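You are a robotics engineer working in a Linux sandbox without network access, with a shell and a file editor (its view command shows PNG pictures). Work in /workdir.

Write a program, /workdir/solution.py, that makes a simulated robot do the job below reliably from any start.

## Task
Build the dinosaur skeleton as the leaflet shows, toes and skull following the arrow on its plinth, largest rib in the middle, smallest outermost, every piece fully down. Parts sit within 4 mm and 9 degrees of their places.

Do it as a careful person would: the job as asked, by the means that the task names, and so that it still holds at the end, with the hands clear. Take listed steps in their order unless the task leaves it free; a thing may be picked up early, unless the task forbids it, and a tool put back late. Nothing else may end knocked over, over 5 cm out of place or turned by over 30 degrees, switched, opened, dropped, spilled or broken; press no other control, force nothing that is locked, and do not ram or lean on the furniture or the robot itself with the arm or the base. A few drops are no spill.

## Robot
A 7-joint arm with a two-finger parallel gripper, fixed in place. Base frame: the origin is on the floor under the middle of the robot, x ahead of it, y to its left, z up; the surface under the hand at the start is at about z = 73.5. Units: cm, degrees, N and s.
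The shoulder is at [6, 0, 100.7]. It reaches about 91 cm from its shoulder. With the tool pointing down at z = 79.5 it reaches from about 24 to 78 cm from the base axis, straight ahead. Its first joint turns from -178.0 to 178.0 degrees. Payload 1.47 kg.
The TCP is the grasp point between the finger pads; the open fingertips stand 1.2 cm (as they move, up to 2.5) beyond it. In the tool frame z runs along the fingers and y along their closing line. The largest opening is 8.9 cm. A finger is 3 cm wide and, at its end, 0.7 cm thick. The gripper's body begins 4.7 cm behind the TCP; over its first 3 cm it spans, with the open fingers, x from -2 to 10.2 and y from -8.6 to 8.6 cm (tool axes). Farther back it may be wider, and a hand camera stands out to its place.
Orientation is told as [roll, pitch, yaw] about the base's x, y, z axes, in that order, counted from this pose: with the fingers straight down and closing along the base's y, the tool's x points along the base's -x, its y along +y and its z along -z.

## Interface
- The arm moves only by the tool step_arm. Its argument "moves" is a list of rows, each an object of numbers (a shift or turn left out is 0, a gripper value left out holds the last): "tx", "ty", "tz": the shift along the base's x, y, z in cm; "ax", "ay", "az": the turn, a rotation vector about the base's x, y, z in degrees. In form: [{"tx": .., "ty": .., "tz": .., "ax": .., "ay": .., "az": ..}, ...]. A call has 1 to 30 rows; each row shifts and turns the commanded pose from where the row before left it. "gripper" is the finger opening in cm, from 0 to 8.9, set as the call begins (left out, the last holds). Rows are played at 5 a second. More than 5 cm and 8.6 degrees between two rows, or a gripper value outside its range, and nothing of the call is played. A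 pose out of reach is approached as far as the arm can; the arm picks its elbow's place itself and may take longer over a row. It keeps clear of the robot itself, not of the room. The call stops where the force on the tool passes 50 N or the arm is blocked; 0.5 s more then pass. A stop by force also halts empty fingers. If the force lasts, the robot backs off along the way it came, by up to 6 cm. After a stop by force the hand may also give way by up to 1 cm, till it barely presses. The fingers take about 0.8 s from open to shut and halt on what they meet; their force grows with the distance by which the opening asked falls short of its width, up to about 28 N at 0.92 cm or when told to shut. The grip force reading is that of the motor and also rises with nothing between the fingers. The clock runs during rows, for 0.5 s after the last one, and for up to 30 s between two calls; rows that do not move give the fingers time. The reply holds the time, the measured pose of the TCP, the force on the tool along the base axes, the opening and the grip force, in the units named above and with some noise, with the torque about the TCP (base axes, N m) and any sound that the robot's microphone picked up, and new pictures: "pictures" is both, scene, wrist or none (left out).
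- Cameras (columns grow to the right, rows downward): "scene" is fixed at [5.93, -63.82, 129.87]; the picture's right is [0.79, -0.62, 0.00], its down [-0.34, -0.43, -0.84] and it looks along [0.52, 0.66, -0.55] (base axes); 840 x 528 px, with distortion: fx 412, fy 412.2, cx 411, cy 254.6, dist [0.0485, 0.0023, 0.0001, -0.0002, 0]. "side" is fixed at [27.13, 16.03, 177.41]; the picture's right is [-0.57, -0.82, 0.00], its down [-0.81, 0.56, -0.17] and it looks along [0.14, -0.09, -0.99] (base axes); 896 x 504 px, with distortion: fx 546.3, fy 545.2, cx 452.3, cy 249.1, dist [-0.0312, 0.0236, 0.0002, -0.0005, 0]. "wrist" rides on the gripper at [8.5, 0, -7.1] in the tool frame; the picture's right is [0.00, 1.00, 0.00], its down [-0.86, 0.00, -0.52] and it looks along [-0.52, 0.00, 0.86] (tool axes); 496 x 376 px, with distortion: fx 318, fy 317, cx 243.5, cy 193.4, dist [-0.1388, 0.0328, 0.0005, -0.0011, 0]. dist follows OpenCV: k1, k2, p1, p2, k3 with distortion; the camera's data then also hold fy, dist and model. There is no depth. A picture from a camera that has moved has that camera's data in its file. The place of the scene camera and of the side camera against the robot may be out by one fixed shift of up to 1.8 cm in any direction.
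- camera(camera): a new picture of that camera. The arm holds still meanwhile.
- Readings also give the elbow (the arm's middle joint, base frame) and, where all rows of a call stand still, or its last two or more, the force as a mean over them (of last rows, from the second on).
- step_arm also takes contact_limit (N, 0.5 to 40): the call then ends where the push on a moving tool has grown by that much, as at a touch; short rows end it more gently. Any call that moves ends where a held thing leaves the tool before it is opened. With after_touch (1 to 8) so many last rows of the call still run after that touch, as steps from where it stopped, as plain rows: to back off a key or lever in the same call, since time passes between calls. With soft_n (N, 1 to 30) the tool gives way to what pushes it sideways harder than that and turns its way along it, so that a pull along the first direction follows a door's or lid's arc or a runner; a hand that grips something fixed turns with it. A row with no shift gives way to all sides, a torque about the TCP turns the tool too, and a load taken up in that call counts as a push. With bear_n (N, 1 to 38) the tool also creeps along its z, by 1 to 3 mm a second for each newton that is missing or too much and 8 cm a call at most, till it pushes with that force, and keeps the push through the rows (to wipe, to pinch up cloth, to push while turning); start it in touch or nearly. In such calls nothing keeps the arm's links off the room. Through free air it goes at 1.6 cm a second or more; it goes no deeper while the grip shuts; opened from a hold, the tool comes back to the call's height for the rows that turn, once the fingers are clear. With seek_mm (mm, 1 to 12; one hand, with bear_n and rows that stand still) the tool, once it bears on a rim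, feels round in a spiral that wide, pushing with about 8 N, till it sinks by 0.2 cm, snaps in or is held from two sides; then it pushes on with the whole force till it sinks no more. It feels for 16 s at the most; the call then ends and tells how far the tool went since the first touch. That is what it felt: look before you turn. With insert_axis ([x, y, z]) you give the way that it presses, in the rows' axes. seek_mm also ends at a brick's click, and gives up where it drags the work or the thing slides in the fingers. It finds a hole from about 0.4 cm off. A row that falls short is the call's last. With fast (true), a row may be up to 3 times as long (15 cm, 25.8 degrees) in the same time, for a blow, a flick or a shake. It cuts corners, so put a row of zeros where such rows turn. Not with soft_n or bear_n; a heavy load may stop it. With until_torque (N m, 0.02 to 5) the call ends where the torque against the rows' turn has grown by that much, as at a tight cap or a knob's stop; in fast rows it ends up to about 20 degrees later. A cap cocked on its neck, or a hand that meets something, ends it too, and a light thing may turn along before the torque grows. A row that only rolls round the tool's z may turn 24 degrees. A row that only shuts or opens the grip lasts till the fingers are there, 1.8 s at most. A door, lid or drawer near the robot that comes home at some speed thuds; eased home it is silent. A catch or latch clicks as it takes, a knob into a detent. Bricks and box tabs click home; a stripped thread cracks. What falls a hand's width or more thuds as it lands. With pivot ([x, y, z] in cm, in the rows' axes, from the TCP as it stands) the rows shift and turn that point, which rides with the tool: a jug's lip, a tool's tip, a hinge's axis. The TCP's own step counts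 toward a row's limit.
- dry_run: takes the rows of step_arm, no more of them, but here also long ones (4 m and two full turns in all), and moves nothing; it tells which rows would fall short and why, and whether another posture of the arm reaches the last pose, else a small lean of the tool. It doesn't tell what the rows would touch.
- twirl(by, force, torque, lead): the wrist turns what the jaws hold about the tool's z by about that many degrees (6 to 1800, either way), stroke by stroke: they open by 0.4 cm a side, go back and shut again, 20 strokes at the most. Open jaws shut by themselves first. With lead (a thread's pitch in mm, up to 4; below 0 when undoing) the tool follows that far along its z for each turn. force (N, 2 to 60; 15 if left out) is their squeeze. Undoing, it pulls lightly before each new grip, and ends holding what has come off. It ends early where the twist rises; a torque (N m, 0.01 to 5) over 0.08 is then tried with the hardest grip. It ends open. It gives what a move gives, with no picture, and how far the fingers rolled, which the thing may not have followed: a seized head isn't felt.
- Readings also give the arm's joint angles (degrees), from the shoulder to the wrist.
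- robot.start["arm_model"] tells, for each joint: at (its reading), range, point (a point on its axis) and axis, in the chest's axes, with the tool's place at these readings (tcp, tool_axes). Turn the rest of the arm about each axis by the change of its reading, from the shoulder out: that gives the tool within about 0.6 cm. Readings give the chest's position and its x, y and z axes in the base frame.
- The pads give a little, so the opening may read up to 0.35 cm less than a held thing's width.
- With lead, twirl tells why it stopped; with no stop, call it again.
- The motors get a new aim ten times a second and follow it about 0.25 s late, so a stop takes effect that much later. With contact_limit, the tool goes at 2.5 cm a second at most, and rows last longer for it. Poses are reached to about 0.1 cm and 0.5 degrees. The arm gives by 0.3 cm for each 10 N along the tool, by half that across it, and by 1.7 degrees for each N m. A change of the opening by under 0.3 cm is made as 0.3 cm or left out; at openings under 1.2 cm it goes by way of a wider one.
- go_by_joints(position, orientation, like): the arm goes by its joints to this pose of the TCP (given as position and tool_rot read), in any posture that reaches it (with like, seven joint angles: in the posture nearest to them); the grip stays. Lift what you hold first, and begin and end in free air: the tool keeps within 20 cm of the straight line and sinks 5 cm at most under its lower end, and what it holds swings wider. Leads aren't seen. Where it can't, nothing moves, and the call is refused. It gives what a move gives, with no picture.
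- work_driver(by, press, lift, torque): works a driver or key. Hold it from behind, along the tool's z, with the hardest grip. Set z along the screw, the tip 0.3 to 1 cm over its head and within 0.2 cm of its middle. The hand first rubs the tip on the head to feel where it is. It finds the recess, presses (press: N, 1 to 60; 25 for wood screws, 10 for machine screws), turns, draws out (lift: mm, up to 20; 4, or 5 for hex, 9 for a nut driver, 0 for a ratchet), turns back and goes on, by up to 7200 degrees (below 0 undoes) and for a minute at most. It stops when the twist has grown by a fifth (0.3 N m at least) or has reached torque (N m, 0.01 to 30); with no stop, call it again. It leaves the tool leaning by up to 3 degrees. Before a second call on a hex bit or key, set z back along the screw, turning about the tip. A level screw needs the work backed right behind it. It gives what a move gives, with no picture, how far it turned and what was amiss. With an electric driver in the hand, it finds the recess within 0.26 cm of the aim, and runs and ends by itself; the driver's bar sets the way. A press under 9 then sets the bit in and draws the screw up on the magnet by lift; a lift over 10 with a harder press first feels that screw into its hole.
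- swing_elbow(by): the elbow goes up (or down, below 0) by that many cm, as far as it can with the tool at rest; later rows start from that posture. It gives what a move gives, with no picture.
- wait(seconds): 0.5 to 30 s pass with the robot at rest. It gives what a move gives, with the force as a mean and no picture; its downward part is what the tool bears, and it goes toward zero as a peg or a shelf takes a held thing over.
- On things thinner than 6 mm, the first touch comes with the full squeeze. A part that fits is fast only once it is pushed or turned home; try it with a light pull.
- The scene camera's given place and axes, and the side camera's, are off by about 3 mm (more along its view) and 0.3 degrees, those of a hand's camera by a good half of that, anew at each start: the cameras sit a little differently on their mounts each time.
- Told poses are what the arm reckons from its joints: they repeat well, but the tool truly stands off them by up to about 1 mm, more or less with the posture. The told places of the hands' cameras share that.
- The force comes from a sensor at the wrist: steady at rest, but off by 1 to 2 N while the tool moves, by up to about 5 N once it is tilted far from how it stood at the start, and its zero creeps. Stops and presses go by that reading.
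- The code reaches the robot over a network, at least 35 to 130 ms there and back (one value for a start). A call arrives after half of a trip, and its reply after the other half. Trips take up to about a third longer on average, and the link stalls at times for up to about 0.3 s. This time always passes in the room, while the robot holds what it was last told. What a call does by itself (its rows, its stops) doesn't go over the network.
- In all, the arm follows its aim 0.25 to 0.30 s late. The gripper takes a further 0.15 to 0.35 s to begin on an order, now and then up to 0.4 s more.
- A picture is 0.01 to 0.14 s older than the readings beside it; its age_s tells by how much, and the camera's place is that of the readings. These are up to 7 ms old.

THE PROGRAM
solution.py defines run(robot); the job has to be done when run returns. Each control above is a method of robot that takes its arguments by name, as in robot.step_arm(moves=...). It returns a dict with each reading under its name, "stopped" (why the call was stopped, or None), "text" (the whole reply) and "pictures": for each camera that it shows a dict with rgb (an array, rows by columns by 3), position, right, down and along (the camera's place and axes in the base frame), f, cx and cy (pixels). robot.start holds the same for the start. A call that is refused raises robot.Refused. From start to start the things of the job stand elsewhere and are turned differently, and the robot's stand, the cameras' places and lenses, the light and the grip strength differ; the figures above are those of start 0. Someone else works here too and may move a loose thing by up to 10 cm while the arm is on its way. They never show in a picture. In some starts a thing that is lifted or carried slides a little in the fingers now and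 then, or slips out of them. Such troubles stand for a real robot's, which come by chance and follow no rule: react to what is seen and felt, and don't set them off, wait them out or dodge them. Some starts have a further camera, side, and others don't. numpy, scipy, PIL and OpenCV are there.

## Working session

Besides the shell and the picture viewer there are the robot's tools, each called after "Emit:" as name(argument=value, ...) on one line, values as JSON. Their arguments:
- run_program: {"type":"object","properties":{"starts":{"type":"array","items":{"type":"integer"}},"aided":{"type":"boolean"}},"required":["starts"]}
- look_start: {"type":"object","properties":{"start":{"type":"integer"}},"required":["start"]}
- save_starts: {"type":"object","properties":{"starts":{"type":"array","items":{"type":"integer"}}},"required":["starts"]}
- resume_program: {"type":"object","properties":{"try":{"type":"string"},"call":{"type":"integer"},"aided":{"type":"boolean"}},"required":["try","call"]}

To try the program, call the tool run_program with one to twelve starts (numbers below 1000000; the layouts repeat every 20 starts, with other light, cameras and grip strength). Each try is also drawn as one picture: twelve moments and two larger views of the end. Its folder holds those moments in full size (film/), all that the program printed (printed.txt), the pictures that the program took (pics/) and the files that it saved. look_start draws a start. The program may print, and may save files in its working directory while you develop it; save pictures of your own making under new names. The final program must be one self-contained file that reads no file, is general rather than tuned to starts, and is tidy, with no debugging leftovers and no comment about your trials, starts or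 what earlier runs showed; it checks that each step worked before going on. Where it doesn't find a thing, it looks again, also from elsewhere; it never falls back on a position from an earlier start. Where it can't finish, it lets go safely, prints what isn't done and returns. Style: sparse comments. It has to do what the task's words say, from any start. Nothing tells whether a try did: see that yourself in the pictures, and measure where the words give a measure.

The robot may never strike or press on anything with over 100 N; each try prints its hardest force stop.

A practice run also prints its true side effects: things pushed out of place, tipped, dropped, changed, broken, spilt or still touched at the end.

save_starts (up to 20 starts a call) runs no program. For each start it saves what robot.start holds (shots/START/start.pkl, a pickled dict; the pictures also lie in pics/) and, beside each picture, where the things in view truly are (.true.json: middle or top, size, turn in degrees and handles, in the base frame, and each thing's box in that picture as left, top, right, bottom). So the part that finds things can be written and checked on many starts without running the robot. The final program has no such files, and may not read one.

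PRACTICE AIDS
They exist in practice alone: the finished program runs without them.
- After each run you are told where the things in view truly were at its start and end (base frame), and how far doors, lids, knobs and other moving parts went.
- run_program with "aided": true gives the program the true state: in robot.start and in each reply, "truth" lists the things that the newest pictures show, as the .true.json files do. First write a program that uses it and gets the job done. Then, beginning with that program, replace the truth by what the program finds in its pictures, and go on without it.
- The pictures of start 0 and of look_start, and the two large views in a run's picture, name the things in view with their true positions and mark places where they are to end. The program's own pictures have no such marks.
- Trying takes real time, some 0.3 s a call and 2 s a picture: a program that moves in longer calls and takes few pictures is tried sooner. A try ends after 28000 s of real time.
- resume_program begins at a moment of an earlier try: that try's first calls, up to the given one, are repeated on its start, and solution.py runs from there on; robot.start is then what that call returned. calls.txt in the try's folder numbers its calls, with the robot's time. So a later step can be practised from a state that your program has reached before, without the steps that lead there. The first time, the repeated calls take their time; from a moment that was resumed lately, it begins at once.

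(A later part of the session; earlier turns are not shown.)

```bash
cd /workdir && sed -n 1270,1640p solution.py
```

```text
        if np.isinf(cost.min()):
            raise Trouble('there is no free place on the table')
        return places[cost.argmin()]

    def stroke(self, piece, count=4000):
        """A pose of the shut hand, and a shift from there that pushes a hemmed-in piece towards the open."""
        rng, balls, rim = self.random, hand_balls(0), apply(piece.pose, piece.shape.rim)
        ways = np.array([pose(yaw=yaw)[:3, 0] for yaw in range(0, 360, 20)])
        slid = rim + ways[:, None] * np.arange(0.5, 4.1, 0.5)[:, None, None, None]
        scope = np.cumprod(self.room(slid + 0.2 * UP, 1, piece).min(2) > 0.1, 0).mean(0)
        gain = 4 * scope + sum(self.room(slid[-1] + height * UP, 6, piece).mean(1) / height for height in (2, 5))

        picks = rng.integers(len(ways), size=count)
        hands = np.array([pose(yaw=towards, pitch=max(lean, 0)) @ pose(yaw=yaw)
                          for towards, lean, yaw in rng.uniform((0, -30, 0), (360, 62, 360), (count, 3))])
        centres = apply(hands, balls[:, :3])
        lowest = centres[np.arange(count), (centres[..., 2] - balls[:, 3]).argmin(1)]
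        hands[:, :3, 3] = rng.choice(rim, count) + rng.uniform(0, 0.3, (count, 1)) * UP - 1.5 * ways[picks] - lowest
        before, after = ((piece.shape.distance(apply(inv(piece.pose), apply(hands, balls[:, :3]) + s * ways[picks, None]))
                          - balls[:, 3]).min(1) for s in (0, 1.5))
        hands, picks = (a[(before > 0.3) & (after < -0.2)] for a in (hands, picks))
        room = np.min([self.gaps(nudged(hands, np.c_[s * ways[picks], 0 * ways[picks]]), balls, piece) for s in range(6)], 0)
        lever = abs(np.cross(hands[:, :3, 3] - piece.middle, ways[picks])[:, 2])
        cost = np.where(room > 0.05, self.effort(hands) + lean_of(hands) / 60 + lever / 3 - gain[picks], np.inf)
        for k in np.argsort(cost)[:20]:
            if np.isfinite(cost[k]) and self.way_out(hands[k], balls)[1] < 0.6:
                return hands[k], 5 * ways[picks[k]]
        raise Trouble('the fingers cannot get at it')


# ---------------------------------------------------------------- the job

# Offsets from the joint at which a piece is tried, with a new look before each row.
TRIES = [[(0, 0), (-0.12, 0), (0.12, 0)],
         [(0, 0), (-0.24, 0), (0.24, 0), (0, -0.15), (0, 0.15)],
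         [(0, 0), (-0.15, 0), (0.15, 0), (-0.4, 0), (0.4, 0)]]
GENTLE_TRIES = [[(0, 0)], [(0.1, 0)], [(0, 0.1)], [(0, -0.1)], [(-0.1, 0)]]


class Builder(Planner):
    """Moves the pieces to the model one by one and checks each."""

    def take(self, piece, grip):
        """Closes the fingers on the piece; returns the way to draw it out."""
        arm = self.arm
        goal = piece.pose @ grip.pose
        opening = grip.width + max([PLAY] + [play for play in (1.1, 1.5)
                                             if self.gaps(goal, hand_balls(grip.width + play), piece)[0] > 0.05])
        way = self.way_out(goal, hand_balls(opening))[0]
        clear = apply(piece.pose, piece.shape.rim)[:, 2].max() + 1 - goal[2, 3] + lean_of(goal) / 30 if way is UP else 10
        arm.grip(opening)
        self.travel(pose(*way * max(clear + 0.8, (self.table + 11 - goal[2, 3]) * (way is UP))) @ goal)
        if piece.base is not None and not self.track(piece.base, [self.look()]):
            raise Trouble('its rack was moved')
        goal = arm.eased(piece.pose @ grip.pose, 3)[0]
        arm.follow([pose(*way * clear) @ goal])
        near = pose(*way * (0 if grip.by_faces else 0.8)) @ goal
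        if arm.follow([near], stride=0.5, contact_limit=4) and arm.feel(near[:3, 3] - arm.hand[:3, 3]) > 0.3:
            raise self.withdraw(piece, way * clear, 'the fingers met something')
        arm.settle(near, UP, 0.1)
        if not grip.by_faces and arm.feel(-1.1 * way) > 0.65:
            raise self.withdraw(piece, way * clear, 'the fingers landed on it')
        arm.grip(0)
        if not 0.7 * grip.width < arm.opening < grip.width + 0.35:
            arm.grip(opening)
            raise self.withdraw(piece, way * clear, 'the fingers missed it')
        if piece.base is not None:
            fit([self.look()], piece.base, self.things, [0.02, 0.02, 0, 0, 0, 0.1], (4, 3),
                riders=[other for other in self.pieces if other.base is piece.base])
        way = self.lift_way(piece, arm.hand, grip.width)[0]
        off = inv(piece.pose @ grip.pose) @ arm.hand
        piece.base, piece.local = arm, inv(grip.pose @ pose(off[0, 3], 0, off[2, 3], pitch=np.degrees(off[0, 2])))
        arm.holding = True
        return line(arm.hand, pose(*way * (2.2 if way is UP else 10)) @ arm.hand, 0.7, 8)

    def withdraw(self, piece, shift, reason):
        """Backs away from a piece that is not where it was thought to be."""
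        piece.lose()
        self.arm.follow([pose(*shift) @ self.arm.hand], stride=1)
        return Trouble(reason)

    def rise(self, height):
        self.arm.follow([raised(self.arm.hand, height)], stride=1)

    def release(self, piece, play):
        arm = self.arm
        top = apply(piece.pose, piece.shape.rim)[:, 2].max()
        piece.lose()
        arm.holding = False
        arm.grip(min(arm.opening + play, WIDE))
        self.rise(np.clip(top + 1.5 - arm.hand[2, 3] + lean_of(arm.hand) / 30, 2, 6))

    def put_down(self, piece, place, lead=()):
        arm = self.arm
        goal = place @ inv(piece.local)
        above = self.lifted([goal])[0]
        self.travel(above, lead)
        arm.settle(above, UP, 0.3)
        floor = min(self.gaps(goal, hand_balls(round(arm.opening, 1)))[0] + 0.3, 1.5)
        arm.feel((goal[2, 3] - floor - arm.hand[2, 3]) * UP, 2.5)
        self.release(piece, 1.4)

    def shove(self, piece):
        if piece.base is not None:
            raise Trouble('there is no room for the fingers')
        arm, (start, shift) = self.arm, self.stroke(piece)
        outside = pose(*10 * self.way_out(start, hand_balls(0))[0]) @ start
        arm.grip(0)
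        self.travel(outside)
        if not arm.follow([start], stride=0.5, contact_limit=4) or arm.feel(start[:3, 3] - arm.hand[:3, 3]) < 0.3:
            arm.feel(shift)
            arm.follow([start], stride=1)
        piece.lose()
        arm.follow([outside], stride=1)

    def hover(self, hand):
        """A pose near this one from which the held piece and its joint are both seen clear of other pieces."""
        piece, level = self.held, pose(*hand[:3, 3], yaw_of(hand))
        shifts = [(x, y) for x in (0, -3, 3, 6) for y in (0, -2, 2, -4, 4, -6.5, 6.5)]
        hands = self.lifted([level @ pose(*shift) @ inv(level) @ hand for shift in shifts])
        corners = apply(piece.local, piece.shape.rings.mean(0)) - CAMERA
        tip = corners[np.argmax(corners[:, 0] / corners[:, 2])]
        sight = np.concatenate([CAMERA + np.outer(np.arange(1, 3.5, 0.03), tip - slide * hand[2, :3])
                                for slide in (-1, 0, 1, 3)])
        room = np.min([prism.distance(apply(inv(T) @ hands, sight)).min(1)
                       for prism, T in self.solids() if prism.colour >= WOOD], 0)
        cost = norm(hands[:, :3, 3] - hand[:3, 3], axis=1) / 20 - np.minimum(room, 0.8) + self.effort(hands) / 10
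        if len(piece.supports) == 1:
            support = piece.supports[0]
            balls = np.r_[piece.balls(piece.local), [(-1.3, y, 0.3, 0.7) for y in (-self.arm.opening, self.arm.opening)]]
            rays = unit(apply(inv(hands) @ support.aim, self.joint(piece, support)) - CAMERA)
            cost -= np.minimum((norm(np.cross(balls[:, :3] - CAMERA, rays), axis=2) - balls[:, 3]).min(1), 0.6)
            cost += rays[:, 0, 0] > 0.5
        else:
            cost += [0.2 * (y == 0) for _, y in shifts]
        return hands[cost.argmin()]

    @staticmethod
    def joint(piece, support):
        """The point of the support, in its own frame, on which the piece sits."""
        rim = support.shape.rim
        return rim[piece.shape.distance(apply(inv(piece.seat.pose) @ support.aim, rim)).argmin()]

    def slide_in_hand(self, view):
        """Measures, from where the held piece ends in the picture, how far it has slid down."""
        piece = self.held
        before, slides = piece.pose, np.arange(piece.overlap, -0.2, -0.05)
        corners = view.project(apply(before, piece.shape.rings.mean(0)) - slides[:, None, None] * UP)
        tips = corners[np.arange(len(slides)), corners[..., 1].argmin(1)]
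        seen, behind = (sample(image, tips, HIDDEN, cv2.INTER_NEAREST)
                        for image in (view.colours(self.table_hue), cv2.dilate(view.draw(self.solids()), np.ones((5, 5)))))
        votes = np.where(behind < WOOD, (seen == WOOD) - 0.5, 0) * norm(np.gradient(tips, axis=0), axis=1)
        piece.put(raised(before, -slides[np.cumsum(votes - 0.06 * np.sign(slides)).argmin()]), self.arm)
        fit([view], piece, self.things, [0, 0.05, 0.3, 0, 0, 0], (4, 3))

    def true_seat(self, piece, turn, view):
        """The piece's place, allowing for how the pieces that bear it stand; None if the backbone has tipped."""
        seat, points, shifts = piece.seat.pose @ turn, [], []
        for support in piece.supports:
            support.put(support.aim, self.plinth)
            slack = [0.1, 0.1, 0.1, 1.5, 0.5, 0.3] if support.supports else [0.05, 0.03, 0, 1.5, 0, 0.3]
            score = fit([view], support, self.things, slack, (10, 5, 3, 3), unseen=1.0)
            if score < 0.5 or not support.within(0.4, 4):
                support.put(support.aim, self.plinth)
                if piece.overhangs:
                    return None
            joint = self.joint(piece, support)
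            points.append(apply(support.aim, joint)[0])
            shifts.append(apply(support.pose, joint)[0] - points[-1])
        if not points:
            return seat @ pose(-0.06)
        span = points[-1] - points[0]
        twist = np.degrees(np.cross(span, shifts[-1] - shifts[0])[2] / max(span @ span, 1))
        return nudged(seat, [*np.mean(shifts, 0)[:2], 0, 0, 0, twist])

    def lower_into(self, piece, seat, offsets):
        """Lowers the held piece into its joint, trying a little aside where it lands on the rim."""
        arm, depth = self.arm, piece.seat.depth
        goal = seat @ inv(piece.local)
        # Pushing on the tail or the neck would lever the backbone out, so those pieces drop the last bit.
        least, margin = (0.45, 0.3) if piece.overhangs else (-0.3, 0.03)
        heights = np.arange(least, 1, 0.05)
        end = heights[np.argmax(self.gaps([raised(goal, h) for h in heights], hand_balls(2 * piece.shape.half)) > margin)]
        entry, lowest = raised(goal, depth + 0.8), piece.local[:3, 3] * (not piece.supports)
        arm.follow(self.route(arm.hand, self.lifted([raised(goal, depth + 2.5)])[0]))
        if arm.follow([entry], stride=0.5, contact_limit=3) and arm.feel(entry[:3, 3] - arm.hand[:3, 3]):
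            return False
        for x, y in offsets:
            arm.settle(pose(*seat[:3, :3] @ [x, y, 0]) @ entry, lowest)
            if piece.overhangs:
                return self.sinks_freely(piece, goal[2, 3] + end)
            short = arm.feel((goal[2, 3] + end - arm.hand[2, 3]) * UP, piece.push)
            if short < 0.15 or end + short < 0.5:
                return True
            entry = raised(goal, end + short + 0.5)
            self.rise(0.5)
            if end + short > depth + 0.45:
                break
        return False

    def sinks_freely(self, piece, height):
        """Lowers the hand to that height in two stages, unless the piece starts to bear on something."""
        arm = self.arm
        start, unloaded = arm.hand, arm.force()
        for goal in (raised(start, height + left - start[2, 3]) for left in (0.5, 0)):
            short = arm.feel(goal[:3, 3] - arm.hand[:3, 3], piece.push)
            load = arm.force() - unloaded
            if short or load[2] > 0.7:
                return False
        return True

    def insert(self, piece, turn, lead):
        for offsets in GENTLE_TRIES if piece.overhangs else TRIES:
            for _ in range(3):
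                self.travel(self.hover(raised(piece.seat.pose @ turn @ inv(piece.local), piece.seat.depth + 2.5)), lead)
                view, lead = self.look(), ()
                if self.track(self.plinth, [view]):
                    break
            else:
                return False
            self.slide_in_hand(view)
            seat = self.true_seat(piece, turn, view)
            if seat is None:
                return False
            if self.lower_into(piece, seat, offsets):
                self.release(piece, 0.8)
                piece.put(piece.seat.pose @ turn, self.plinth)
                return True
            lead = line(self.arm.hand, raised(self.arm.hand, 2.5), 0.7, 8)
        return False

    def judge(self, piece, views):
        """Measures a piece on the model and notes whether it is fully down."""
        aim, tried = piece.aim, []
        for height in (0, 1):
            piece.put(raised(aim, height), self.plinth)
            tried.append((fit(views, piece, self.things, [0.1, 0.1, 0.5, 2, 2, 2], (8, 4, 3)) - height / 20, piece.pose))
            if tried[0][0] > 0.9:
                break
        score, T = max(tried, key=lambda t: t[0])
        piece.put(T, self.plinth)
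        piece.done = score > 0.55 and piece.within(0.33, 8 if piece.name != 'backbone' else 2.5)
        if score <= 0.55:
            piece.put(aim, self.plinth)

    def inspect(self, piece, count=2):
        for _ in range(3):
            views = self.look_at(piece, piece.aim, count)
            if self.track(self.plinth, views):
                break
        self.judge(piece, views)

    def press(self, piece):
        """Presses a piece that stands proud with the shut fingertips, over its joints and no lower than its place."""
        arm, rim = self.arm, piece.shape.rim
        for x in {'backbone': (-7, 7), 'cross bar': (-3.4, 3.4)}.get(piece.name, (0,)):
            top = piece.aim @ pose(x, 0, rim[abs(rim[:, 0] - x) < 0.7, 2].max())
            hands = np.array([top @ pose(yaw=yaw) for yaw in (-90, 90)])
            cost = np.where(self.gaps(raised(hands, 0.3), hand_balls(0), piece) > 0.1, self.effort(hands), np.inf)
            if np.isfinite(cost.min()):
                arm.grip(0)
                self.travel(raised(hands[cost.argmin()], 3))
                arm.feel(-3 * UP, piece.push)
                self.rise(3)

    def move(self, piece):
        """Takes the piece and brings it to its seat, or to a rest from which that will be easier."""
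        grip, turn = self.choose(piece)
        if grip is None:
            return self.shove(piece)
        place = self.parking(piece, grip) if turn is None else None
        if piece.base is None:
            self.handling(piece).distrust(grip, 1)
        lead = self.take(piece, grip)
        if turn is None:
            self.put_down(piece, place, lead)
            self.handling(piece).distrust(grip, -0.8)
        elif self.insert(piece, turn, lead):
            self.inspect(piece)
        else:
            self.rise(3)
            piece.put(raised(piece.pose, -1), self.arm)
            self.put_down(piece, self.parking(piece, grip))
            for support in piece.supports:
                self.mend(support)

    def mend(self, piece):
        """Has a closer look at a piece that did not seem fully down, and presses it if it is not."""
        self.inspect(piece, 3)
        for support in piece.supports if not piece.done else ():
            self.mend(support)
        if not piece.done:
            self.press(piece)
            self.inspect(piece, 3)

    def let_go(self):
        """Lowers whatever is held till it touches, and opens the fingers."""
        piece = self.held
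        if piece and self.arm.holding:
            with suppress(Trouble):
                self.arm.feel((self.table - self.arm.hand[2, 3]) * UP)
                self.release(piece, 1)
        if self.held:
            piece.lose()
            self.rise(3)

    def fit_piece(self, piece):
        for _ in range(12):
            try:
                if piece.base is self.plinth:
                    self.mend(piece)
                    if piece.done or any(piece in other.supports and other.base is self.plinth for other in self.pieces):
                        return
                    piece.lose()
                if not piece.known:
                    if not self.find(piece):
                        return
                    if piece.within(0.3, 7):
                        piece.put(piece.pose, self.plinth)
                        piece.done = True
                        return
                self.move(piece)
                if piece.done:
                    return
            except (Trouble, self.arm.robot.Refused) as trouble:
                print(f'Trouble with the {piece.name}: {trouble}.')
                if piece.base is None:
                    piece.lose()
                self.let_go()

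    def review(self):
        """Looks at the whole model from all round and measures every piece on it."""
        placed = [piece for piece in self.pieces if piece.base is self.plinth]
        for _ in range(3):
            self.stand_back()
            views = self.look_round(apply(self.plinth.pose, [0, 0, 10]), 28, 5, *self.things)
            if self.track(self.plinth, views):
                break
        for piece in placed:
            self.judge(piece, views)

    def build(self):
        self.calibrate()
        for _ in range(3):
            for piece in self.pieces:
                if not piece.done and all(support.done for support in piece.supports):
                    self.fit_piece(piece)
            self.review()
            if all(piece.done for piece in self.pieces):
                return


def run(robot):
    builder = Builder(robot)
    try:
        builder.build()
    except (Trouble, robot.Refused) as trouble:
        print('Stopped:', trouble)
    builder.let_go()
    builder.rise(max(1, builder.table + 30 - builder.arm.hand[2, 3]))
    missing = [piece.name for piece in builder.pieces if not piece.done]
    print('Not in place: ' + ', '.join(missing) if missing else 'The skeleton is complete.')
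```

Emit:
run_program(starts=[400,401,402,403,404,405,406,407,408,409,410,411], aided=false)

```text
start 400: the program ran to its end; ended at 825 s after 415 calls; force stops 0; side effects: none; picture: runs/028_start400/film.png
truly, at the start (base frame, cm): dinosaur plinth middle [39.3, 2.8, 74.5], turned 2.0 degrees; thin leg middle [33.6, 29.0, 78.8], turned -87.0 degrees; thin leg middle [40.6, 29.4, 78.8], turned -87.0 degrees; thick leg middle [47.6, 29.6, 78.8], turned -87.0 degrees; thick leg middle [54.6, 29.9, 78.8], turned -87.0 degrees; cross bar middle [55.3, -20.6, 75.6], turned -98.0 degrees; cross bar middle [54.4, -27.5, 75.6], turned -98.0 degrees; backbone middle [43.5, 37.8, 81.2], turned -177.0 degrees; small rib middle [35.6, -18.0, 77.6], turned -98.0 degrees; medium rib middle [33.8, -31.9, 78.1], turned -98.0 degrees; large rib middle [44.6, -26.2, 78.7], turned -98.0 degrees; medium rib middle [45.6, -19.3, 78.1], turned -98.0 degrees; small rib middle [34.7, -24.9, 77.6], turned -98.0 degrees; tail bone middle [41.2, -32.8, 76.1], turned -98.0 degrees; tail bone middle [47.7, -33.7, 76.1], turned -98.0 degrees; skull middle [54.7, -34.0, 77.0], turned -98.0 degrees
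truly, at the end (base frame, cm): dinosaur plinth middle [39.3, 2.8, 74.5], turned 2.0 degrees; thin leg middle [32.2, -0.9, 78.8], turned 2.0 degrees; thin leg middle [32.0, 5.9, 78.8], turned 2.0 degrees; thick leg middle [46.4, -0.4, 78.8], turned 2.0 degrees; thick leg middle [46.1, 6.4, 78.8], turned 2.0 degrees; cross bar middle [32.3, 2.5, 82.6], turned 2.0 degrees; cross bar middle [46.3, 3.0, 82.6], turned 1.0 degrees; backbone middle [40.8, 2.8, 86.4], turned 2.0 degrees; small rib middle [34.7, 2.6, 84.2], turned 2.0 degrees; medium rib middle [41.6, 2.8, 83.6], turned 2.0 degrees; large rib middle [39.3, 2.7, 83.1], turned 2.0 degrees; medium rib middle [37.0, 2.7, 83.6], turned 2.0 degrees; small rib middle [43.9, 2.8, 84.2], turned 2.0 degrees; tail bone middle [52.1, 3.1, 83.0], turned 1.0 degrees; tail bone middle [49.3, 3.0, 84.2], turned 2.0 degrees; skull middle [24.7, 2.2, 92.7], turned 2.0 degrees
The skeleton is complete.

start 401: the program ran to its end; ended at 918 s after 439 calls; force stops 0; side effects: none; picture: runs/028_start401/film.png
truly, at the start (base frame, cm): dinosaur plinth middle [28.5, 43.8, 74.5], turned 170.0 degrees; thin leg middle [7.4, 51.1, 78.8], turned -48.0 degrees; thin leg middle [12.6, 55.8, 78.8], turned -48.0 degrees; thick leg middle [17.9, 60.4, 78.8], turned -48.0 degrees; thick leg middle [23.0, 65.1, 78.8], turned -48.0 degrees; cross bar middle [58.0, 31.9, 75.6], turned -47.0 degrees; cross bar middle [62.8, 26.7, 75.6], turned -47.0 degrees; backbone middle [9.4, 64.1, 81.2], turned -138.0 degrees; small rib middle [43.5, 18.4, 77.6], turned -47.0 degrees; medium rib middle [53.0, 8.1, 78.1], turned -47.0 degrees; large rib middle [55.6, 20.1, 78.7], turned -47.0 degrees; medium rib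 middle [50.8, 25.2, 78.1], turned -47.0 degrees; small rib middle [48.3, 13.3, 77.6], turned -47.0 degrees; tail bone middle [58.5, 13.2, 76.1], turned -47.0 degrees; tail bone middle [63.3, 17.6, 76.1], turned -47.0 degrees; skull middle [68.0, 22.9, 77.0], turned -47.0 degrees
truly, at the end (base frame, cm): dinosaur plinth middle [28.5, 43.8, 74.5], turned 170.0 degrees; thin leg middle [36.1, 46.0, 78.8], turned 170.0 degrees; thin leg middle [35.0, 39.3, 78.8], turned 170.0 degrees; thick leg middle [22.2, 48.3, 78.8], turned 171.0 degrees; thick leg middle [21.0, 41.6, 78.8], turned 171.0 degrees; cross bar middle [35.4, 42.7, 82.6], turned -10.0 degrees; cross bar middle [21.6, 45.0, 82.6], turned -10.0 degrees; backbone middle [27.0, 44.1, 86.4], turned 171.0 degrees; small rib middle [33.0, 43.1, 84.2], turned -9.0 degrees; medium rib middle [26.2, 44.2, 83.6], turned -9.0 degrees; large rib middle [28.5, 43.9, 83.1], turned -9.0 degrees; medium rib middle [30.7, 43.5, 83.6], turned -9.0 degrees; small rib middle [23.9, 44.6, 84.2], turned -9.0 degrees; tail bone middle [15.8, 45.9, 83.0], turned -9.0 degrees; tail bone middle [18.6, 45.5, 84.2], turned -9.0 degrees; skull middle [42.9, 41.5, 92.7], turned 171.0 degrees
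Trouble with the thick leg: it slipped out of the fingers.
The skeleton is complete.

start 402: the program ran to its end; ended at 872 s after 459 calls; force stops 0; side effects: none; picture: runs/028_start402/film.png
truly, at the start (base frame, cm): dinosaur plinth middle [42.7, -0.3, 74.5], turned 24.0 degrees; thin leg middle [27.6, 26.8, 78.8], turned -81.0 degrees; thin leg middle [34.5, 28.0, 78.8], turned -81.0 degrees; thick leg middle [41.4, 28.9, 78.8], turned -81.0 degrees; thick leg middle [48.3, 30.0, 78.8], turned -81.0 degrees; cross bar middle [48.8, -19.1, 75.6], turned -85.0 degrees; cross bar middle [49.3, -26.1, 75.6], turned -85.0 degrees; backbone middle [36.4, 36.7, 81.2], turned -171.0 degrees; small rib middle [29.0, -20.8, 77.6], turned -85.0 degrees; medium rib middle [30.2, -34.7, 78.1], turned -85.0 degrees; large rib middle [39.6, -26.9, 78.7], turned -85.0 degrees; medium rib middle [39.0, -19.9, 78.1], turned -85.0 degrees; small rib middle [29.6, -27.7, 77.6], turned -85.0 degrees; tail bone middle [37.7, -34.1, 76.1], turned -85.0 degrees; tail bone middle [44.1, -33.6, 76.1], turned -85.0 degrees; skull middle [51.1, -32.3, 77.0], turned -85.0 degrees
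truly, at the end (base frame, cm): dinosaur plinth middle [42.7, -0.3, 74.5], turned 24.0 degrees; thin leg middle [37.5, -6.3, 78.8], turned 24.0 degrees; thin leg middle [34.8, -0.1, 78.8], turned 24.0 degrees; thick leg middle [50.5, -0.7, 78.8], turned 23.0 degrees; thick leg middle [47.7, 5.6, 78.8], turned 23.0 degrees; cross bar middle [36.3, -3.1, 82.6], turned -156.0 degrees; cross bar middle [49.1, 2.5, 82.6], turned -156.0 degrees; backbone middle [44.1, 0.3, 86.4], turned 23.0 degrees; small rib middle [38.5, -2.1, 84.2], turned -156.0 degrees; medium rib middle [44.8, 0.6, 83.6], turned 23.0 degrees; large rib middle [42.7, -0.3, 83.1], turned -157.0 degrees; medium rib middle [40.6, -1.2, 83.6], turned -157.0 degrees; small rib middle [47.0, 1.5, 84.2], turned 23.0 degrees; tail bone middle [54.5, 4.7, 83.0], turned 24.0 degrees; tail bone middle [51.9, 3.6, 84.2], turned 24.0 degrees; skull middle [29.3, -6.1, 92.7], turned 23.0 degrees
The skeleton is complete.

start 403: the program ran to its end; ended at 1162 s after 537 calls; force stops 0; side effects: none; picture: runs/028_start403/film.png
truly, at the start (base frame, cm): dinosaur plinth middle [45.5, 7.1, 74.5], turned -37.0 degrees; thin leg middle [32.9, 30.9, 78.8], turned -98.0 degrees; thin leg middle [39.9, 30.0, 78.8], turned -98.0 degrees; thick leg middle [46.8, 28.9, 78.8], turned -98.0 degrees; thick leg middle [53.7, 27.9, 78.8], turned -98.0 degrees; cross bar middle [53.5, -20.1, 75.6], turned -92.0 degrees; cross bar middle [53.2, -27.1, 75.6], turned -92.0 degrees; backbone middle [44.3, 37.7, 81.2], turned 172.0 degrees; small rib middle [33.7, -19.4, 77.6], turned -92.0 degrees; medium rib middle [33.2, -33.4, 78.1], turned -92.0 degrees; large rib middle [43.4, -26.8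, 78.7], turned -92.0 degrees; medium rib middle [43.7, -19.8, 78.1], turned -92.0 degrees; small rib middle [33.4, -26.4, 77.6], turned -92.0 degrees; tail bone middle [40.7, -33.6, 76.1], turned -92.0 degrees; tail bone middle [47.2, -33.9, 76.1], turned -92.0 degrees; skull middle [54.2, -33.5, 77.0], turned -92.0 degrees
truly, at the end (base frame, cm): dinosaur plinth middle [45.5, 7.1, 74.5], turned -37.0 degrees; thin leg middle [37.7, 8.7, 78.8], turned -37.0 degrees; thin leg middle [41.8, 14.2, 78.8], turned -37.0 degrees; thick leg middle [49.0, 0.3, 78.8], turned -37.0 degrees; thick leg middle [53.1, 5.7, 78.8], turned -37.0 degrees; cross bar middle [39.9, 11.3, 82.6], turned -37.0 degrees; cross bar middle [51.1, 3.0, 82.6], turned -37.0 degrees; backbone middle [46.7, 6.3, 86.4], turned -37.0 degrees; small rib middle [41.8, 9.9, 84.2], turned -37.0 degrees; medium rib middle [47.3, 5.8, 83.6], turned -37.0 degrees; large rib middle [45.5, 7.2, 83.1], turned -37.0 degrees; medium rib middle [43.6, 8.5, 83.6], turned -37.0 degrees; small rib middle [49.2, 4.4, 84.2], turned -37.0 degrees; tail bone middle [55.7, -0.5, 83.0], turned -37.0 degrees; tail bone middle [53.5, 1.2, 84.2], turned -37.0 degrees; skull middle [33.7, 15.9, 92.7], turned -37.0 degrees
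Trouble with the small rib: it slipped out of the fingers.
Trouble with the small rib: it slipped out of the fingers.
The skeleton is complete.

start 404: the program ran to its end; ended at 879 s after 440 calls; force stops 0; side effects: none; picture: runs/028_start404/film.png
truly, at the start (base frame, cm): dinosaur plinth middle [40.2, 35.5, 74.5], turned -85.0 degrees; thin leg middle [7.4, 44.5, 78.8], turned -46.0 degrees; thin leg middle [12.4, 49.4, 78.8], turned -46.0 degrees; thick leg middle [17.6, 54.1, 78.8], turned -46.0 degrees; thick leg middle [22.6, 59.0, 78.8], turned -46.0 degrees; cross bar middle [60.1, 24.8, 75.6], turned -52.0 degrees; cross bar middle [64.4, 19.3, 75.6], turned -52.0 degrees; backbone middle [9.1, 57.7, 81.2], turned -136.0 degrees; small rib middle [44.6, 12.5, 77.6], turned -52.0 degrees; medium rib middle [53.3, 1.5, 78.1], turned -52.0 degrees; large rib middle [56.8, 13.2, 78.7], turned -52.0 degrees; medium rib middle [52.4, 18.7, 78.1], turned -52.0 degrees; small rib middle [48.9, 7.0, 77.6], turned -52.0 degrees; tail bone middle [59.2, 6.2, 76.1], turned -52.0 degrees; tail bone middle [64.2, 10.2, 76.1], turned -52.0 degrees; skull middle [69.3, 15.1, 77.0], turned -52.0 degrees
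truly, at the end (base frame, cm): dinosaur plinth middle [40.2, 35.5, 74.5], turned -85.0 degrees; thin leg middle [36.2, 42.4, 78.8], turned -85.0 degrees; thin leg middle [43.0, 43.0, 78.8], turned -85.0 degrees; thick leg middle [37.5, 28.3, 78.8], turned -85.0 degrees; thick leg middle [44.2, 28.9, 78.8], turned -85.0 degrees; cross bar middle [39.6, 42.5, 82.6], turned -85.0 degrees; cross bar middle [40.8, 28.6, 82.6], turned -85.0 degrees; backbone middle [40.4, 34.1, 86.4], turned -85.0 degrees; small rib middle [39.8, 40.1, 84.2], turned -85.0 degrees; medium rib middle [40.4, 33.3, 83.6], turned -86.0 degrees; large rib middle [40.2, 35.6, 83.1], turned -85.0 degrees; medium rib middle [40.0, 37.8, 83.6], turned -85.0 degrees; small rib middle [40.6, 31.0, 84.2], turned -85.0 degrees; tail bone middle [41.3, 22.8, 83.0], turned -86.0 degrees; tail bone middle [41.1, 25.6, 84.2], turned -85.0 degrees; skull middle [38.9, 50.2, 92.7], turned -85.0 degrees
Trouble with the large rib: it slipped out of the fingers.
Trouble with the medium rib: its rack was moved.
The skeleton is complete.

start 405: the program ran to its end; ended at 1018 s after 515 calls; force stops 0; side effects: none; picture: runs/028_start405/film.png
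truly, at the start (base frame, cm): dinosaur plinth middle [35.7, 26.3, 74.5], turned 117.0 degrees; thin leg middle [11.4, 42.7, 78.8], turned -53.0 degrees; thin leg middle [17.0, 46.9, 78.8], turned -53.0 degrees; thick leg middle [22.6, 51.0, 78.8], turned -53.0 degrees; thick leg middle [28.2, 55.2, 78.8], turned -53.0 degrees; cross bar middle [63.3, 19.6, 75.6], turned -50.0 degrees; cross bar middle [67.8, 14.2, 75.6], turned -50.0 degrees; backbone middle [14.6, 55.5, 81.2], turned -143.0 degrees; small rib middle [48.1, 6.9, 77.6], turned -50.0 degrees; medium rib middle [57.1, -3.9, 78.1], turned -50.0 degrees; large rib middle [60.3, 7.9, 78.7], turned -50.0 degrees; medium rib middle [55.8, 13.3, 78.1], turned -50.0 degrees; small rib middle [52.6, 1.5, 77.6], turned -50.0 degrees; tail bone middle [62.8, 1.0, 76.1], turned -50.0 degrees; tail bone middle [67.8, 5.1, 76.1], turned -50.0 degrees; skull middle [72.8, 10.1, 77.0], turned -50.0 degrees
truly, at the end (base frame, cm): dinosaur plinth middle [35.7, 26.3, 74.5], turned 117.0 degrees; thin leg middle [42.0, 21.5, 78.8], turned 117.0 degrees; thin leg middle [36.0, 18.4, 78.8], turned 117.0 degrees; thick leg middle [35.5, 34.1, 78.8], turned 117.0 degrees; thick leg middle [29.5, 31.0, 78.8], turned 117.0 degrees; cross bar middle [38.9, 20.2, 82.6], turned -63.0 degrees; cross bar middle [32.5, 32.6, 82.6], turned -63.0 degrees; backbone middle [35.0, 27.7, 86.4], turned 117.0 degrees; small rib middle [37.8, 22.3, 84.2], turned -63.0 degrees; medium rib middle [34.6, 28.4, 83.6], turned -62.0 degrees; large rib middle [35.7, 26.4, 83.1], turned -63.0 degrees; medium rib middle [36.7, 24.4, 83.6], turned -63.0 degrees; small rib middle [33.6, 30.5, 84.2], turned -63.0 degrees; tail bone middle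 [29.8, 37.8, 83.0], turned -63.0 degrees; tail bone middle [31.1, 35.2, 84.2], turned -63.0 degrees; skull middle [42.4, 13.4, 92.7], turned 117.0 degrees
Trouble with the large rib: it slipped out of the fingers.
Trouble with the medium rib: its rack was moved.
Trouble with the medium rib: it slipped out of the fingers.
The skeleton is complete.

start 406: the program ran to its end; ended at 801 s after 409 calls; force stops 0; side effects: none; picture: runs/028_start406/film.png
truly, at the start (base frame, cm): dinosaur plinth middle [38.7, 36.2, 74.5], turned 158.0 degrees; thin leg middle [12.5, 50.6, 78.8], turned -47.0 degrees; thin leg middle [17.6, 55.3, 78.8], turned -47.0 degrees; thick leg middle [22.8, 59.9, 78.8], turned -47.0 degrees; thick leg middle [28.0, 64.7, 78.8], turned -47.0 degrees; cross bar middle [63.0, 27.7, 75.6], turned -52.0 degrees; cross bar middle [67.4, 22.2, 75.6], turned -52.0 degrees; backbone middle [14.4, 63.6, 81.2], turned -137.0 degrees; small rib middle [47.5, 15.5, 77.6], turned -52.0 degrees; medium rib middle [56.1, 4.4, 78.1], turned -52.0 degrees; large rib middle [59.7, 16.1, 78.7], turned -52.0 degrees; medium rib middle [55.3, 21.6, 78.1], turned -52.0 degrees; small rib middle [51.8, 9.9, 77.6], turned -52.0 degrees; tail bone middle [62.0, 9.1, 76.1], turned -52.0 degrees; tail bone middle [67.1, 13.1, 76.1], turned -52.0 degrees; skull middle [72.2, 17.9, 77.0], turned -52.0 degrees
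truly, at the end (base frame, cm): dinosaur plinth middle [38.7, 36.3, 74.5], turned 158.0 degrees; thin leg middle [46.7, 36.6, 78.8], turned 158.0 degrees; thin leg middle [44.1, 30.4, 78.8], turned 158.0 degrees; thick leg middle [33.6, 42.1, 78.8], turned 158.0 degrees; thick leg middle [31.0, 35.8, 78.8], turned 158.0 degrees; cross bar middle [45.2, 33.6, 82.6], turned -22.0 degrees; cross bar middle [32.3, 38.9, 82.6], turned -22.0 degrees; backbone middle [37.3, 36.8, 86.4], turned 158.0 degrees; small rib middle [43.0, 34.5, 84.2], turned -22.0 degrees; medium rib middle [36.6, 37.1, 83.6], turned -22.0 degrees; large rib middle [38.7, 36.3, 83.1], turned -23.0 degrees; medium rib middle [40.9, 35.4, 83.6], turned -23.0 degrees; small rib middle [34.5, 38.0, 84.2], turned -23.0 degrees; tail bone middle [26.9, 41.2, 83.0], turned -23.0 degrees; tail bone middle [29.5, 40.1, 84.2], turned -22.0 degrees; skull middle [52.2, 30.7, 92.8], turned 158.0 degrees
The skeleton is complete.

start 407: the program ran to its end; ended at 785 s after 412 calls; force stops 0; side effects: none; picture: runs/028_start407/film.png
truly, at the start (base frame, cm): dinosaur plinth middle [35.0, 46.2, 74.5], turned -146.0 degrees; thin leg middle [14.7, 52.7, 78.8], turned -36.0 degrees; thin leg middle [18.8, 58.4, 78.8], turned -36.0 degrees; thick leg middle [23.0, 64.0, 78.8], turned -36.0 degrees; thick leg middle [27.1, 69.7, 78.8], turned -36.0 degrees; cross bar middle [62.7, 35.4, 75.6], turned -43.0 degrees; cross bar middle [67.9, 30.7, 75.6], turned -43.0 degrees; backbone middle [14.0, 66.0, 81.2], turned -126.0 degrees; small rib middle [49.3, 20.8, 77.6], turned -43.0 degrees; medium rib middle [59.6, 11.4, 78.1], turned -43.0 degrees; large rib middle [61.3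, 23.5, 78.7], turned -43.0 degrees; medium rib middle [56.1, 28.2, 78.1], turned -43.0 degrees; small rib middle [54.5, 16.1, 77.6], turned -43.0 degrees; tail bone middle [64.7, 16.9, 76.1], turned -43.0 degrees; tail bone middle [69.1, 21.7, 76.1], turned -43.0 degrees; skull middle [73.4, 27.3, 77.0], turned -43.0 degrees
truly, at the end (base frame, cm): dinosaur plinth middle [35.0, 46.2, 74.5], turned -146.0 degrees; thin leg middle [39.0, 53.0, 78.8], turned -146.0 degrees; thin leg middle [42.9, 47.4, 78.8], turned -146.0 degrees; thick leg middle [27.3, 45.1, 78.8], turned -146.0 degrees; thick leg middle [31.1, 39.4, 78.8], turned -146.0 degrees; cross bar middle [40.8, 50.1, 82.6], turned 35.0 degrees; cross bar middle [29.2, 42.3, 82.6], turned 34.0 degrees; backbone middle [33.7, 45.3, 86.4], turned -146.0 degrees; small rib middle [38.8, 48.7, 84.2], turned 34.0 degrees; medium rib middle [33.1, 44.9, 83.6], turned 34.0 degrees; large rib middle [35.0, 46.2, 83.1], turned 34.0 degrees; medium rib middle [36.8, 47.5, 83.6], turned 34.0 degrees; small rib middle [31.1, 43.6, 84.2], turned 34.0 degrees; tail bone middle [24.4, 39.0, 83.0], turned 34.0 degrees; tail bone middle [26.7, 40.6, 84.2], turned 34.0 degrees; skull middle [47.0, 54.3, 92.8], turned -146.0 degrees
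The skeleton is complete.

start 408: the program ran to its end; ended at 883 s after 424 calls; force stops 0; side effects: none; picture: runs/028_start408/film.png
truly, at the start (base frame, cm): dinosaur plinth middle [32.4, 35.8, 74.5], turned -10.0 degrees; thin leg middle [8.3, 48.5, 78.8], turned -44.0 degrees; thin leg middle [13.1, 53.5, 78.8], turned -44.0 degrees; thick leg middle [18.1, 58.5, 78.8], turned -44.0 degrees; thick leg middle [22.9, 63.5, 78.8], turned -44.0 degrees; cross bar middle [55.8, 26.7, 75.6], turned -50.0 degrees; cross bar middle [60.3, 21.3, 75.6], turned -50.0 degrees; backbone middle [9.4, 61.6, 81.2], turned -134.0 degrees; small rib middle [40.6, 14.1, 77.6], turned -50.0 degrees; medium rib middle [49.5, 3.3, 78.1], turned -50.0 degrees; large rib middle [52.8, 15.0, 78.7], turned -50.0 degrees; medium rib middle [48.3, 20.4, 78.1], turned -50.0 degrees; small rib middle [45.1, 8.7, 77.6], turned -50.0 degrees; tail bone middle [55.3, 8.1, 76.1], turned -50.0 degrees; tail bone middle [60.3, 12.2, 76.1], turned -50.0 degrees; skull middle [65.3, 17.2, 77.0], turned -50.0 degrees
truly, at the end (base frame, cm): dinosaur plinth middle [32.4, 35.8, 74.5], turned -10.0 degrees; thin leg middle [24.7, 33.8, 78.8], turned -10.0 degrees; thin leg middle [26.0, 40.5, 78.8], turned -10.0 degrees; thick leg middle [38.6, 31.2, 78.8], turned -10.0 degrees; thick leg middle [39.9, 37.9, 78.8], turned -11.0 degrees; cross bar middle [25.6, 37.1, 82.6], turned -11.0 degrees; cross bar middle [39.3, 34.5, 82.6], turned -11.0 degrees; backbone middle [33.9, 35.5, 86.4], turned -11.0 degrees; small rib middle [27.9, 36.6, 84.2], turned -12.0 degrees; medium rib middle [34.7, 35.4, 83.6], turned -11.0 degrees; large rib middle [32.4,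 35.8, 83.1], turned -10.0 degrees; medium rib middle [30.2, 36.2, 83.6], turned -10.0 degrees; small rib middle [36.9, 34.9, 84.2], turned -10.0 degrees; tail bone middle [45.0, 33.5, 83.0], turned -11.0 degrees; tail bone middle [42.3, 34.0, 84.2], turned -11.0 degrees; skull middle [18.0, 38.5, 92.7], turned -10.0 degrees
Trouble with the cross bar: it slipped out of the fingers.
The skeleton is complete.

start 409: the program ran to its end; ended at 848 s after 423 calls; force stops 0; side effects: none; picture: runs/028_start409/film.png
truly, at the start (base frame, cm): dinosaur plinth middle [37.5, 4.3, 74.5], turned -122.0 degrees; thin leg middle [32.9, 24.0, 78.8], turned -84.0 degrees; thin leg middle [39.9, 24.8, 78.8], turned -84.0 degrees; thick leg middle [46.8, 25.5, 78.8], turned -84.0 degrees; thick leg middle [53.8, 26.2, 78.8], turned -84.0 degrees; cross bar middle [52.9, -25.0, 75.6], turned -92.0 degrees; cross bar middle [52.6, -32.0, 75.6], turned -92.0 degrees; backbone middle [42.2, 33.4, 81.2], turned -174.0 degrees; small rib middle [33.1, -24.2, 77.6], turned -92.0 degrees; medium rib middle [32.5, -38.2, 78.1], turned -92.0 degrees; large rib middle [42.8, -31.6, 78.7], turned -92.0 degrees; medium rib middle [43.1, -24.6, 78.1], turned -92.0 degrees; small rib middle [32.8, -31.2, 77.6], turned -92.0 degrees; tail bone middle [40.0, -38.5, 76.1], turned -92.0 degrees; tail bone middle [46.5, -38.7, 76.1], turned -92.0 degrees; skull middle [53.5, -38.4, 77.0], turned -92.0 degrees
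truly, at the end (base frame, cm): dinosaur plinth middle [37.5, 4.3, 74.5], turned -122.0 degrees; thin leg middle [38.4, 12.2, 78.8], turned -121.0 degrees; thin leg middle [44.2, 8.7, 78.8], turned -122.0 degrees; thick leg middle [31.0, 0.2, 78.8], turned -121.0 degrees; thick leg middle [36.8, -3.4, 78.8], turned -122.0 degrees; cross bar middle [41.2, 10.3, 82.6], turned -121.0 degrees; cross bar middle [33.8, -1.6, 82.6], turned -122.0 degrees; backbone middle [36.7, 3.1, 86.4], turned -122.0 degrees; small rib middle [39.9, 8.2, 84.2], turned -122.0 degrees; medium rib middle [36.3, 2.4, 83.6], turned -122.0 degrees; large rib middle [37.5, 4.3, 83.1], turned -122.0 degrees; medium rib middle [38.7, 6.3, 83.6], turned -122.0 degrees; small rib middle [35.1, 0.4, 84.2], turned -122.0 degrees; tail bone middle [30.8, -6.5, 83.0], turned -121.0 degrees; tail bone middle [32.3, -4.1, 84.2], turned -122.0 degrees; skull middle [45.2, 16.8, 92.7], turned -122.0 degrees
The skeleton is complete.

start 410: the program ran to its end; ended at 824 s after 406 calls; force stops 0; side effects: none; picture: runs/028_start410/film.png
truly, at the start (base frame, cm): dinosaur plinth middle [39.4, 38.0, 74.5], turned 95.0 degrees; thin leg middle [17.8, 44.9, 78.8], turned -41.0 degrees; thin leg middle [22.4, 50.1, 78.8], turned -41.0 degrees; thick leg middle [27.1, 55.3, 78.8], turned -41.0 degrees; thick leg middle [31.8, 60.5, 78.8], turned -41.0 degrees; cross bar middle [63.8, 25.2, 75.6], turned -44.0 degrees; cross bar middle [68.9, 20.3, 75.6], turned -44.0 degrees; backbone middle [18.3, 58.1, 81.2], turned -131.0 degrees; small rib middle [50.1, 10.9, 77.6], turned -44.0 degrees; medium rib middle [60.2, 1.2, 78.1], turned -44.0 degrees; large rib middle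 [62.1, 13.3, 78.7], turned -44.0 degrees; medium rib middle [57.1, 18.1, 78.1], turned -44.0 degrees; small rib middle [55.2, 6.0, 77.6], turned -44.0 degrees; tail bone middle [65.4, 6.6, 76.1], turned -44.0 degrees; tail bone middle [69.9, 11.3, 76.1], turned -44.0 degrees; skull middle [74.3, 16.8, 77.0], turned -44.0 degrees
truly, at the end (base frame, cm): dinosaur plinth middle [39.4, 38.0, 74.5], turned 95.0 degrees; thin leg middle [43.4, 31.2, 78.8], turned 95.0 degrees; thin leg middle [36.6, 30.6, 78.8], turned 95.0 degrees; thick leg middle [42.2, 45.2, 78.8], turned 95.0 degrees; thick leg middle [35.4, 44.7, 78.8], turned 95.0 degrees; cross bar middle [40.0, 31.0, 82.6], turned -85.0 degrees; cross bar middle [38.8, 45.0, 82.6], turned -85.0 degrees; backbone middle [39.3, 39.5, 86.4], turned 95.0 degrees; small rib middle [39.8, 33.4, 84.2], turned -85.0 degrees; medium rib middle [39.2, 40.3, 83.6], turned -85.0 degrees; large rib middle [39.4, 38.0, 83.1], turned -85.0 degrees; medium rib middle [39.6, 35.7, 83.6], turned -85.0 degrees; small rib middle [39.0, 42.6, 84.2], turned -85.0 degrees; tail bone middle [38.3, 50.8, 83.0], turned -85.0 degrees; tail bone middle [38.5, 48.0, 84.2], turned -85.0 degrees; skull middle [40.7, 23.4, 92.7], turned 95.0 degrees
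The skeleton is complete.

start 411: the program ran to its end; ended at 848 s after 416 calls; force stops 0; side effects: none; picture: runs/028_start411/film.png
truly, at the start (base frame, cm): dinosaur plinth middle [32.4, -7.4, 74.5], turned 136.0 degrees; thin leg middle [30.4, 15.1, 78.8], turned -91.0 degrees; thin leg middle [37.4, 15.0, 78.8], turned -91.0 degrees; thick leg middle [44.4, 14.8, 78.8], turned -91.0 degrees; thick leg middle [51.4, 14.7, 78.8], turned -91.0 degrees; cross bar middle [49.8, -34.0, 75.6], turned -90.0 degrees; cross bar middle [49.8, -41.0, 75.6], turned -90.0 degrees; backbone middle [40.8, 23.3, 81.2], turned 179.0 degrees; small rib middle [30.0, -34.0, 77.6], turned -90.0 degrees; medium rib middle [30.0, -48.0, 78.1], turned -90.0 degrees; large rib middle [40.0, -41.0, 78.7], turned -90.0 degrees; medium rib middle [40.0, -34.0, 78.1], turned -90.0 degrees; small rib middle [30.0, -41.0, 77.6], turned -90.0 degrees; tail bone middle [37.5, -48.0, 76.1], turned -90.0 degrees; tail bone middle [44.0, -48.0, 76.1], turned -90.0 degrees; skull middle [51.0, -47.4, 77.0], turned -90.0 degrees
truly, at the end (base frame, cm): dinosaur plinth middle [32.4, -7.4, 74.5], turned 136.0 degrees; thin leg middle [40.0, -10.0, 78.8], turned 136.0 degrees; thin leg middle [35.2, -14.8, 78.8], turned 136.0 degrees; thick leg middle [29.8, -0.1, 78.8], turned 136.0 degrees; thick leg middle [25.1, -5.0, 78.8], turned 136.0 degrees; cross bar middle [37.4, -12.3, 82.6], turned -45.0 degrees; cross bar middle [27.4, -2.5, 82.6], turned -44.0 degrees; backbone middle [31.4, -6.4, 86.4], turned 136.0 degrees; small rib middle [35.7, -10.6, 84.2], turned -45.0 degrees; medium rib middle [30.8, -5.8, 83.6], turned -44.0 degrees; large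 rib middle [32.4, -7.4, 83.1], turned -44.0 degrees; medium rib middle [34.1, -9.0, 83.6], turned -45.0 degrees; small rib middle [29.1, -4.2, 84.2], turned -44.0 degrees; tail bone middle [23.2, 1.5, 83.0], turned -43.0 degrees; tail bone middle [25.2, -0.5, 84.2], turned -43.0 degrees; skull middle [43.0, -17.6, 92.7], turned 136.0 degrees
The skeleton is complete.
```

```bash
cd /workdir && ls runs/028_start403 && ls runs/028_start403/film && grep -l "truly" -r runs/028_start403 --include=*.txt --include=*.json | head; tail -5 runs/028_start403/printed.txt
```

```text
calls.txt
film
film.png
pics
printed.txt
solution.py
00_0s.png
01_37s.png
02_81s.png
03_141s.png
04_199s.png
05_282s.png
06_393s.png
07_544s.png
08_709s.png
09_883s.png
10_1033s.png
11_1162s.png
Trouble with the small rib: it slipped out of the fingers.
Trouble with the small rib: it slipped out of the fingers.
The skeleton is complete.
```

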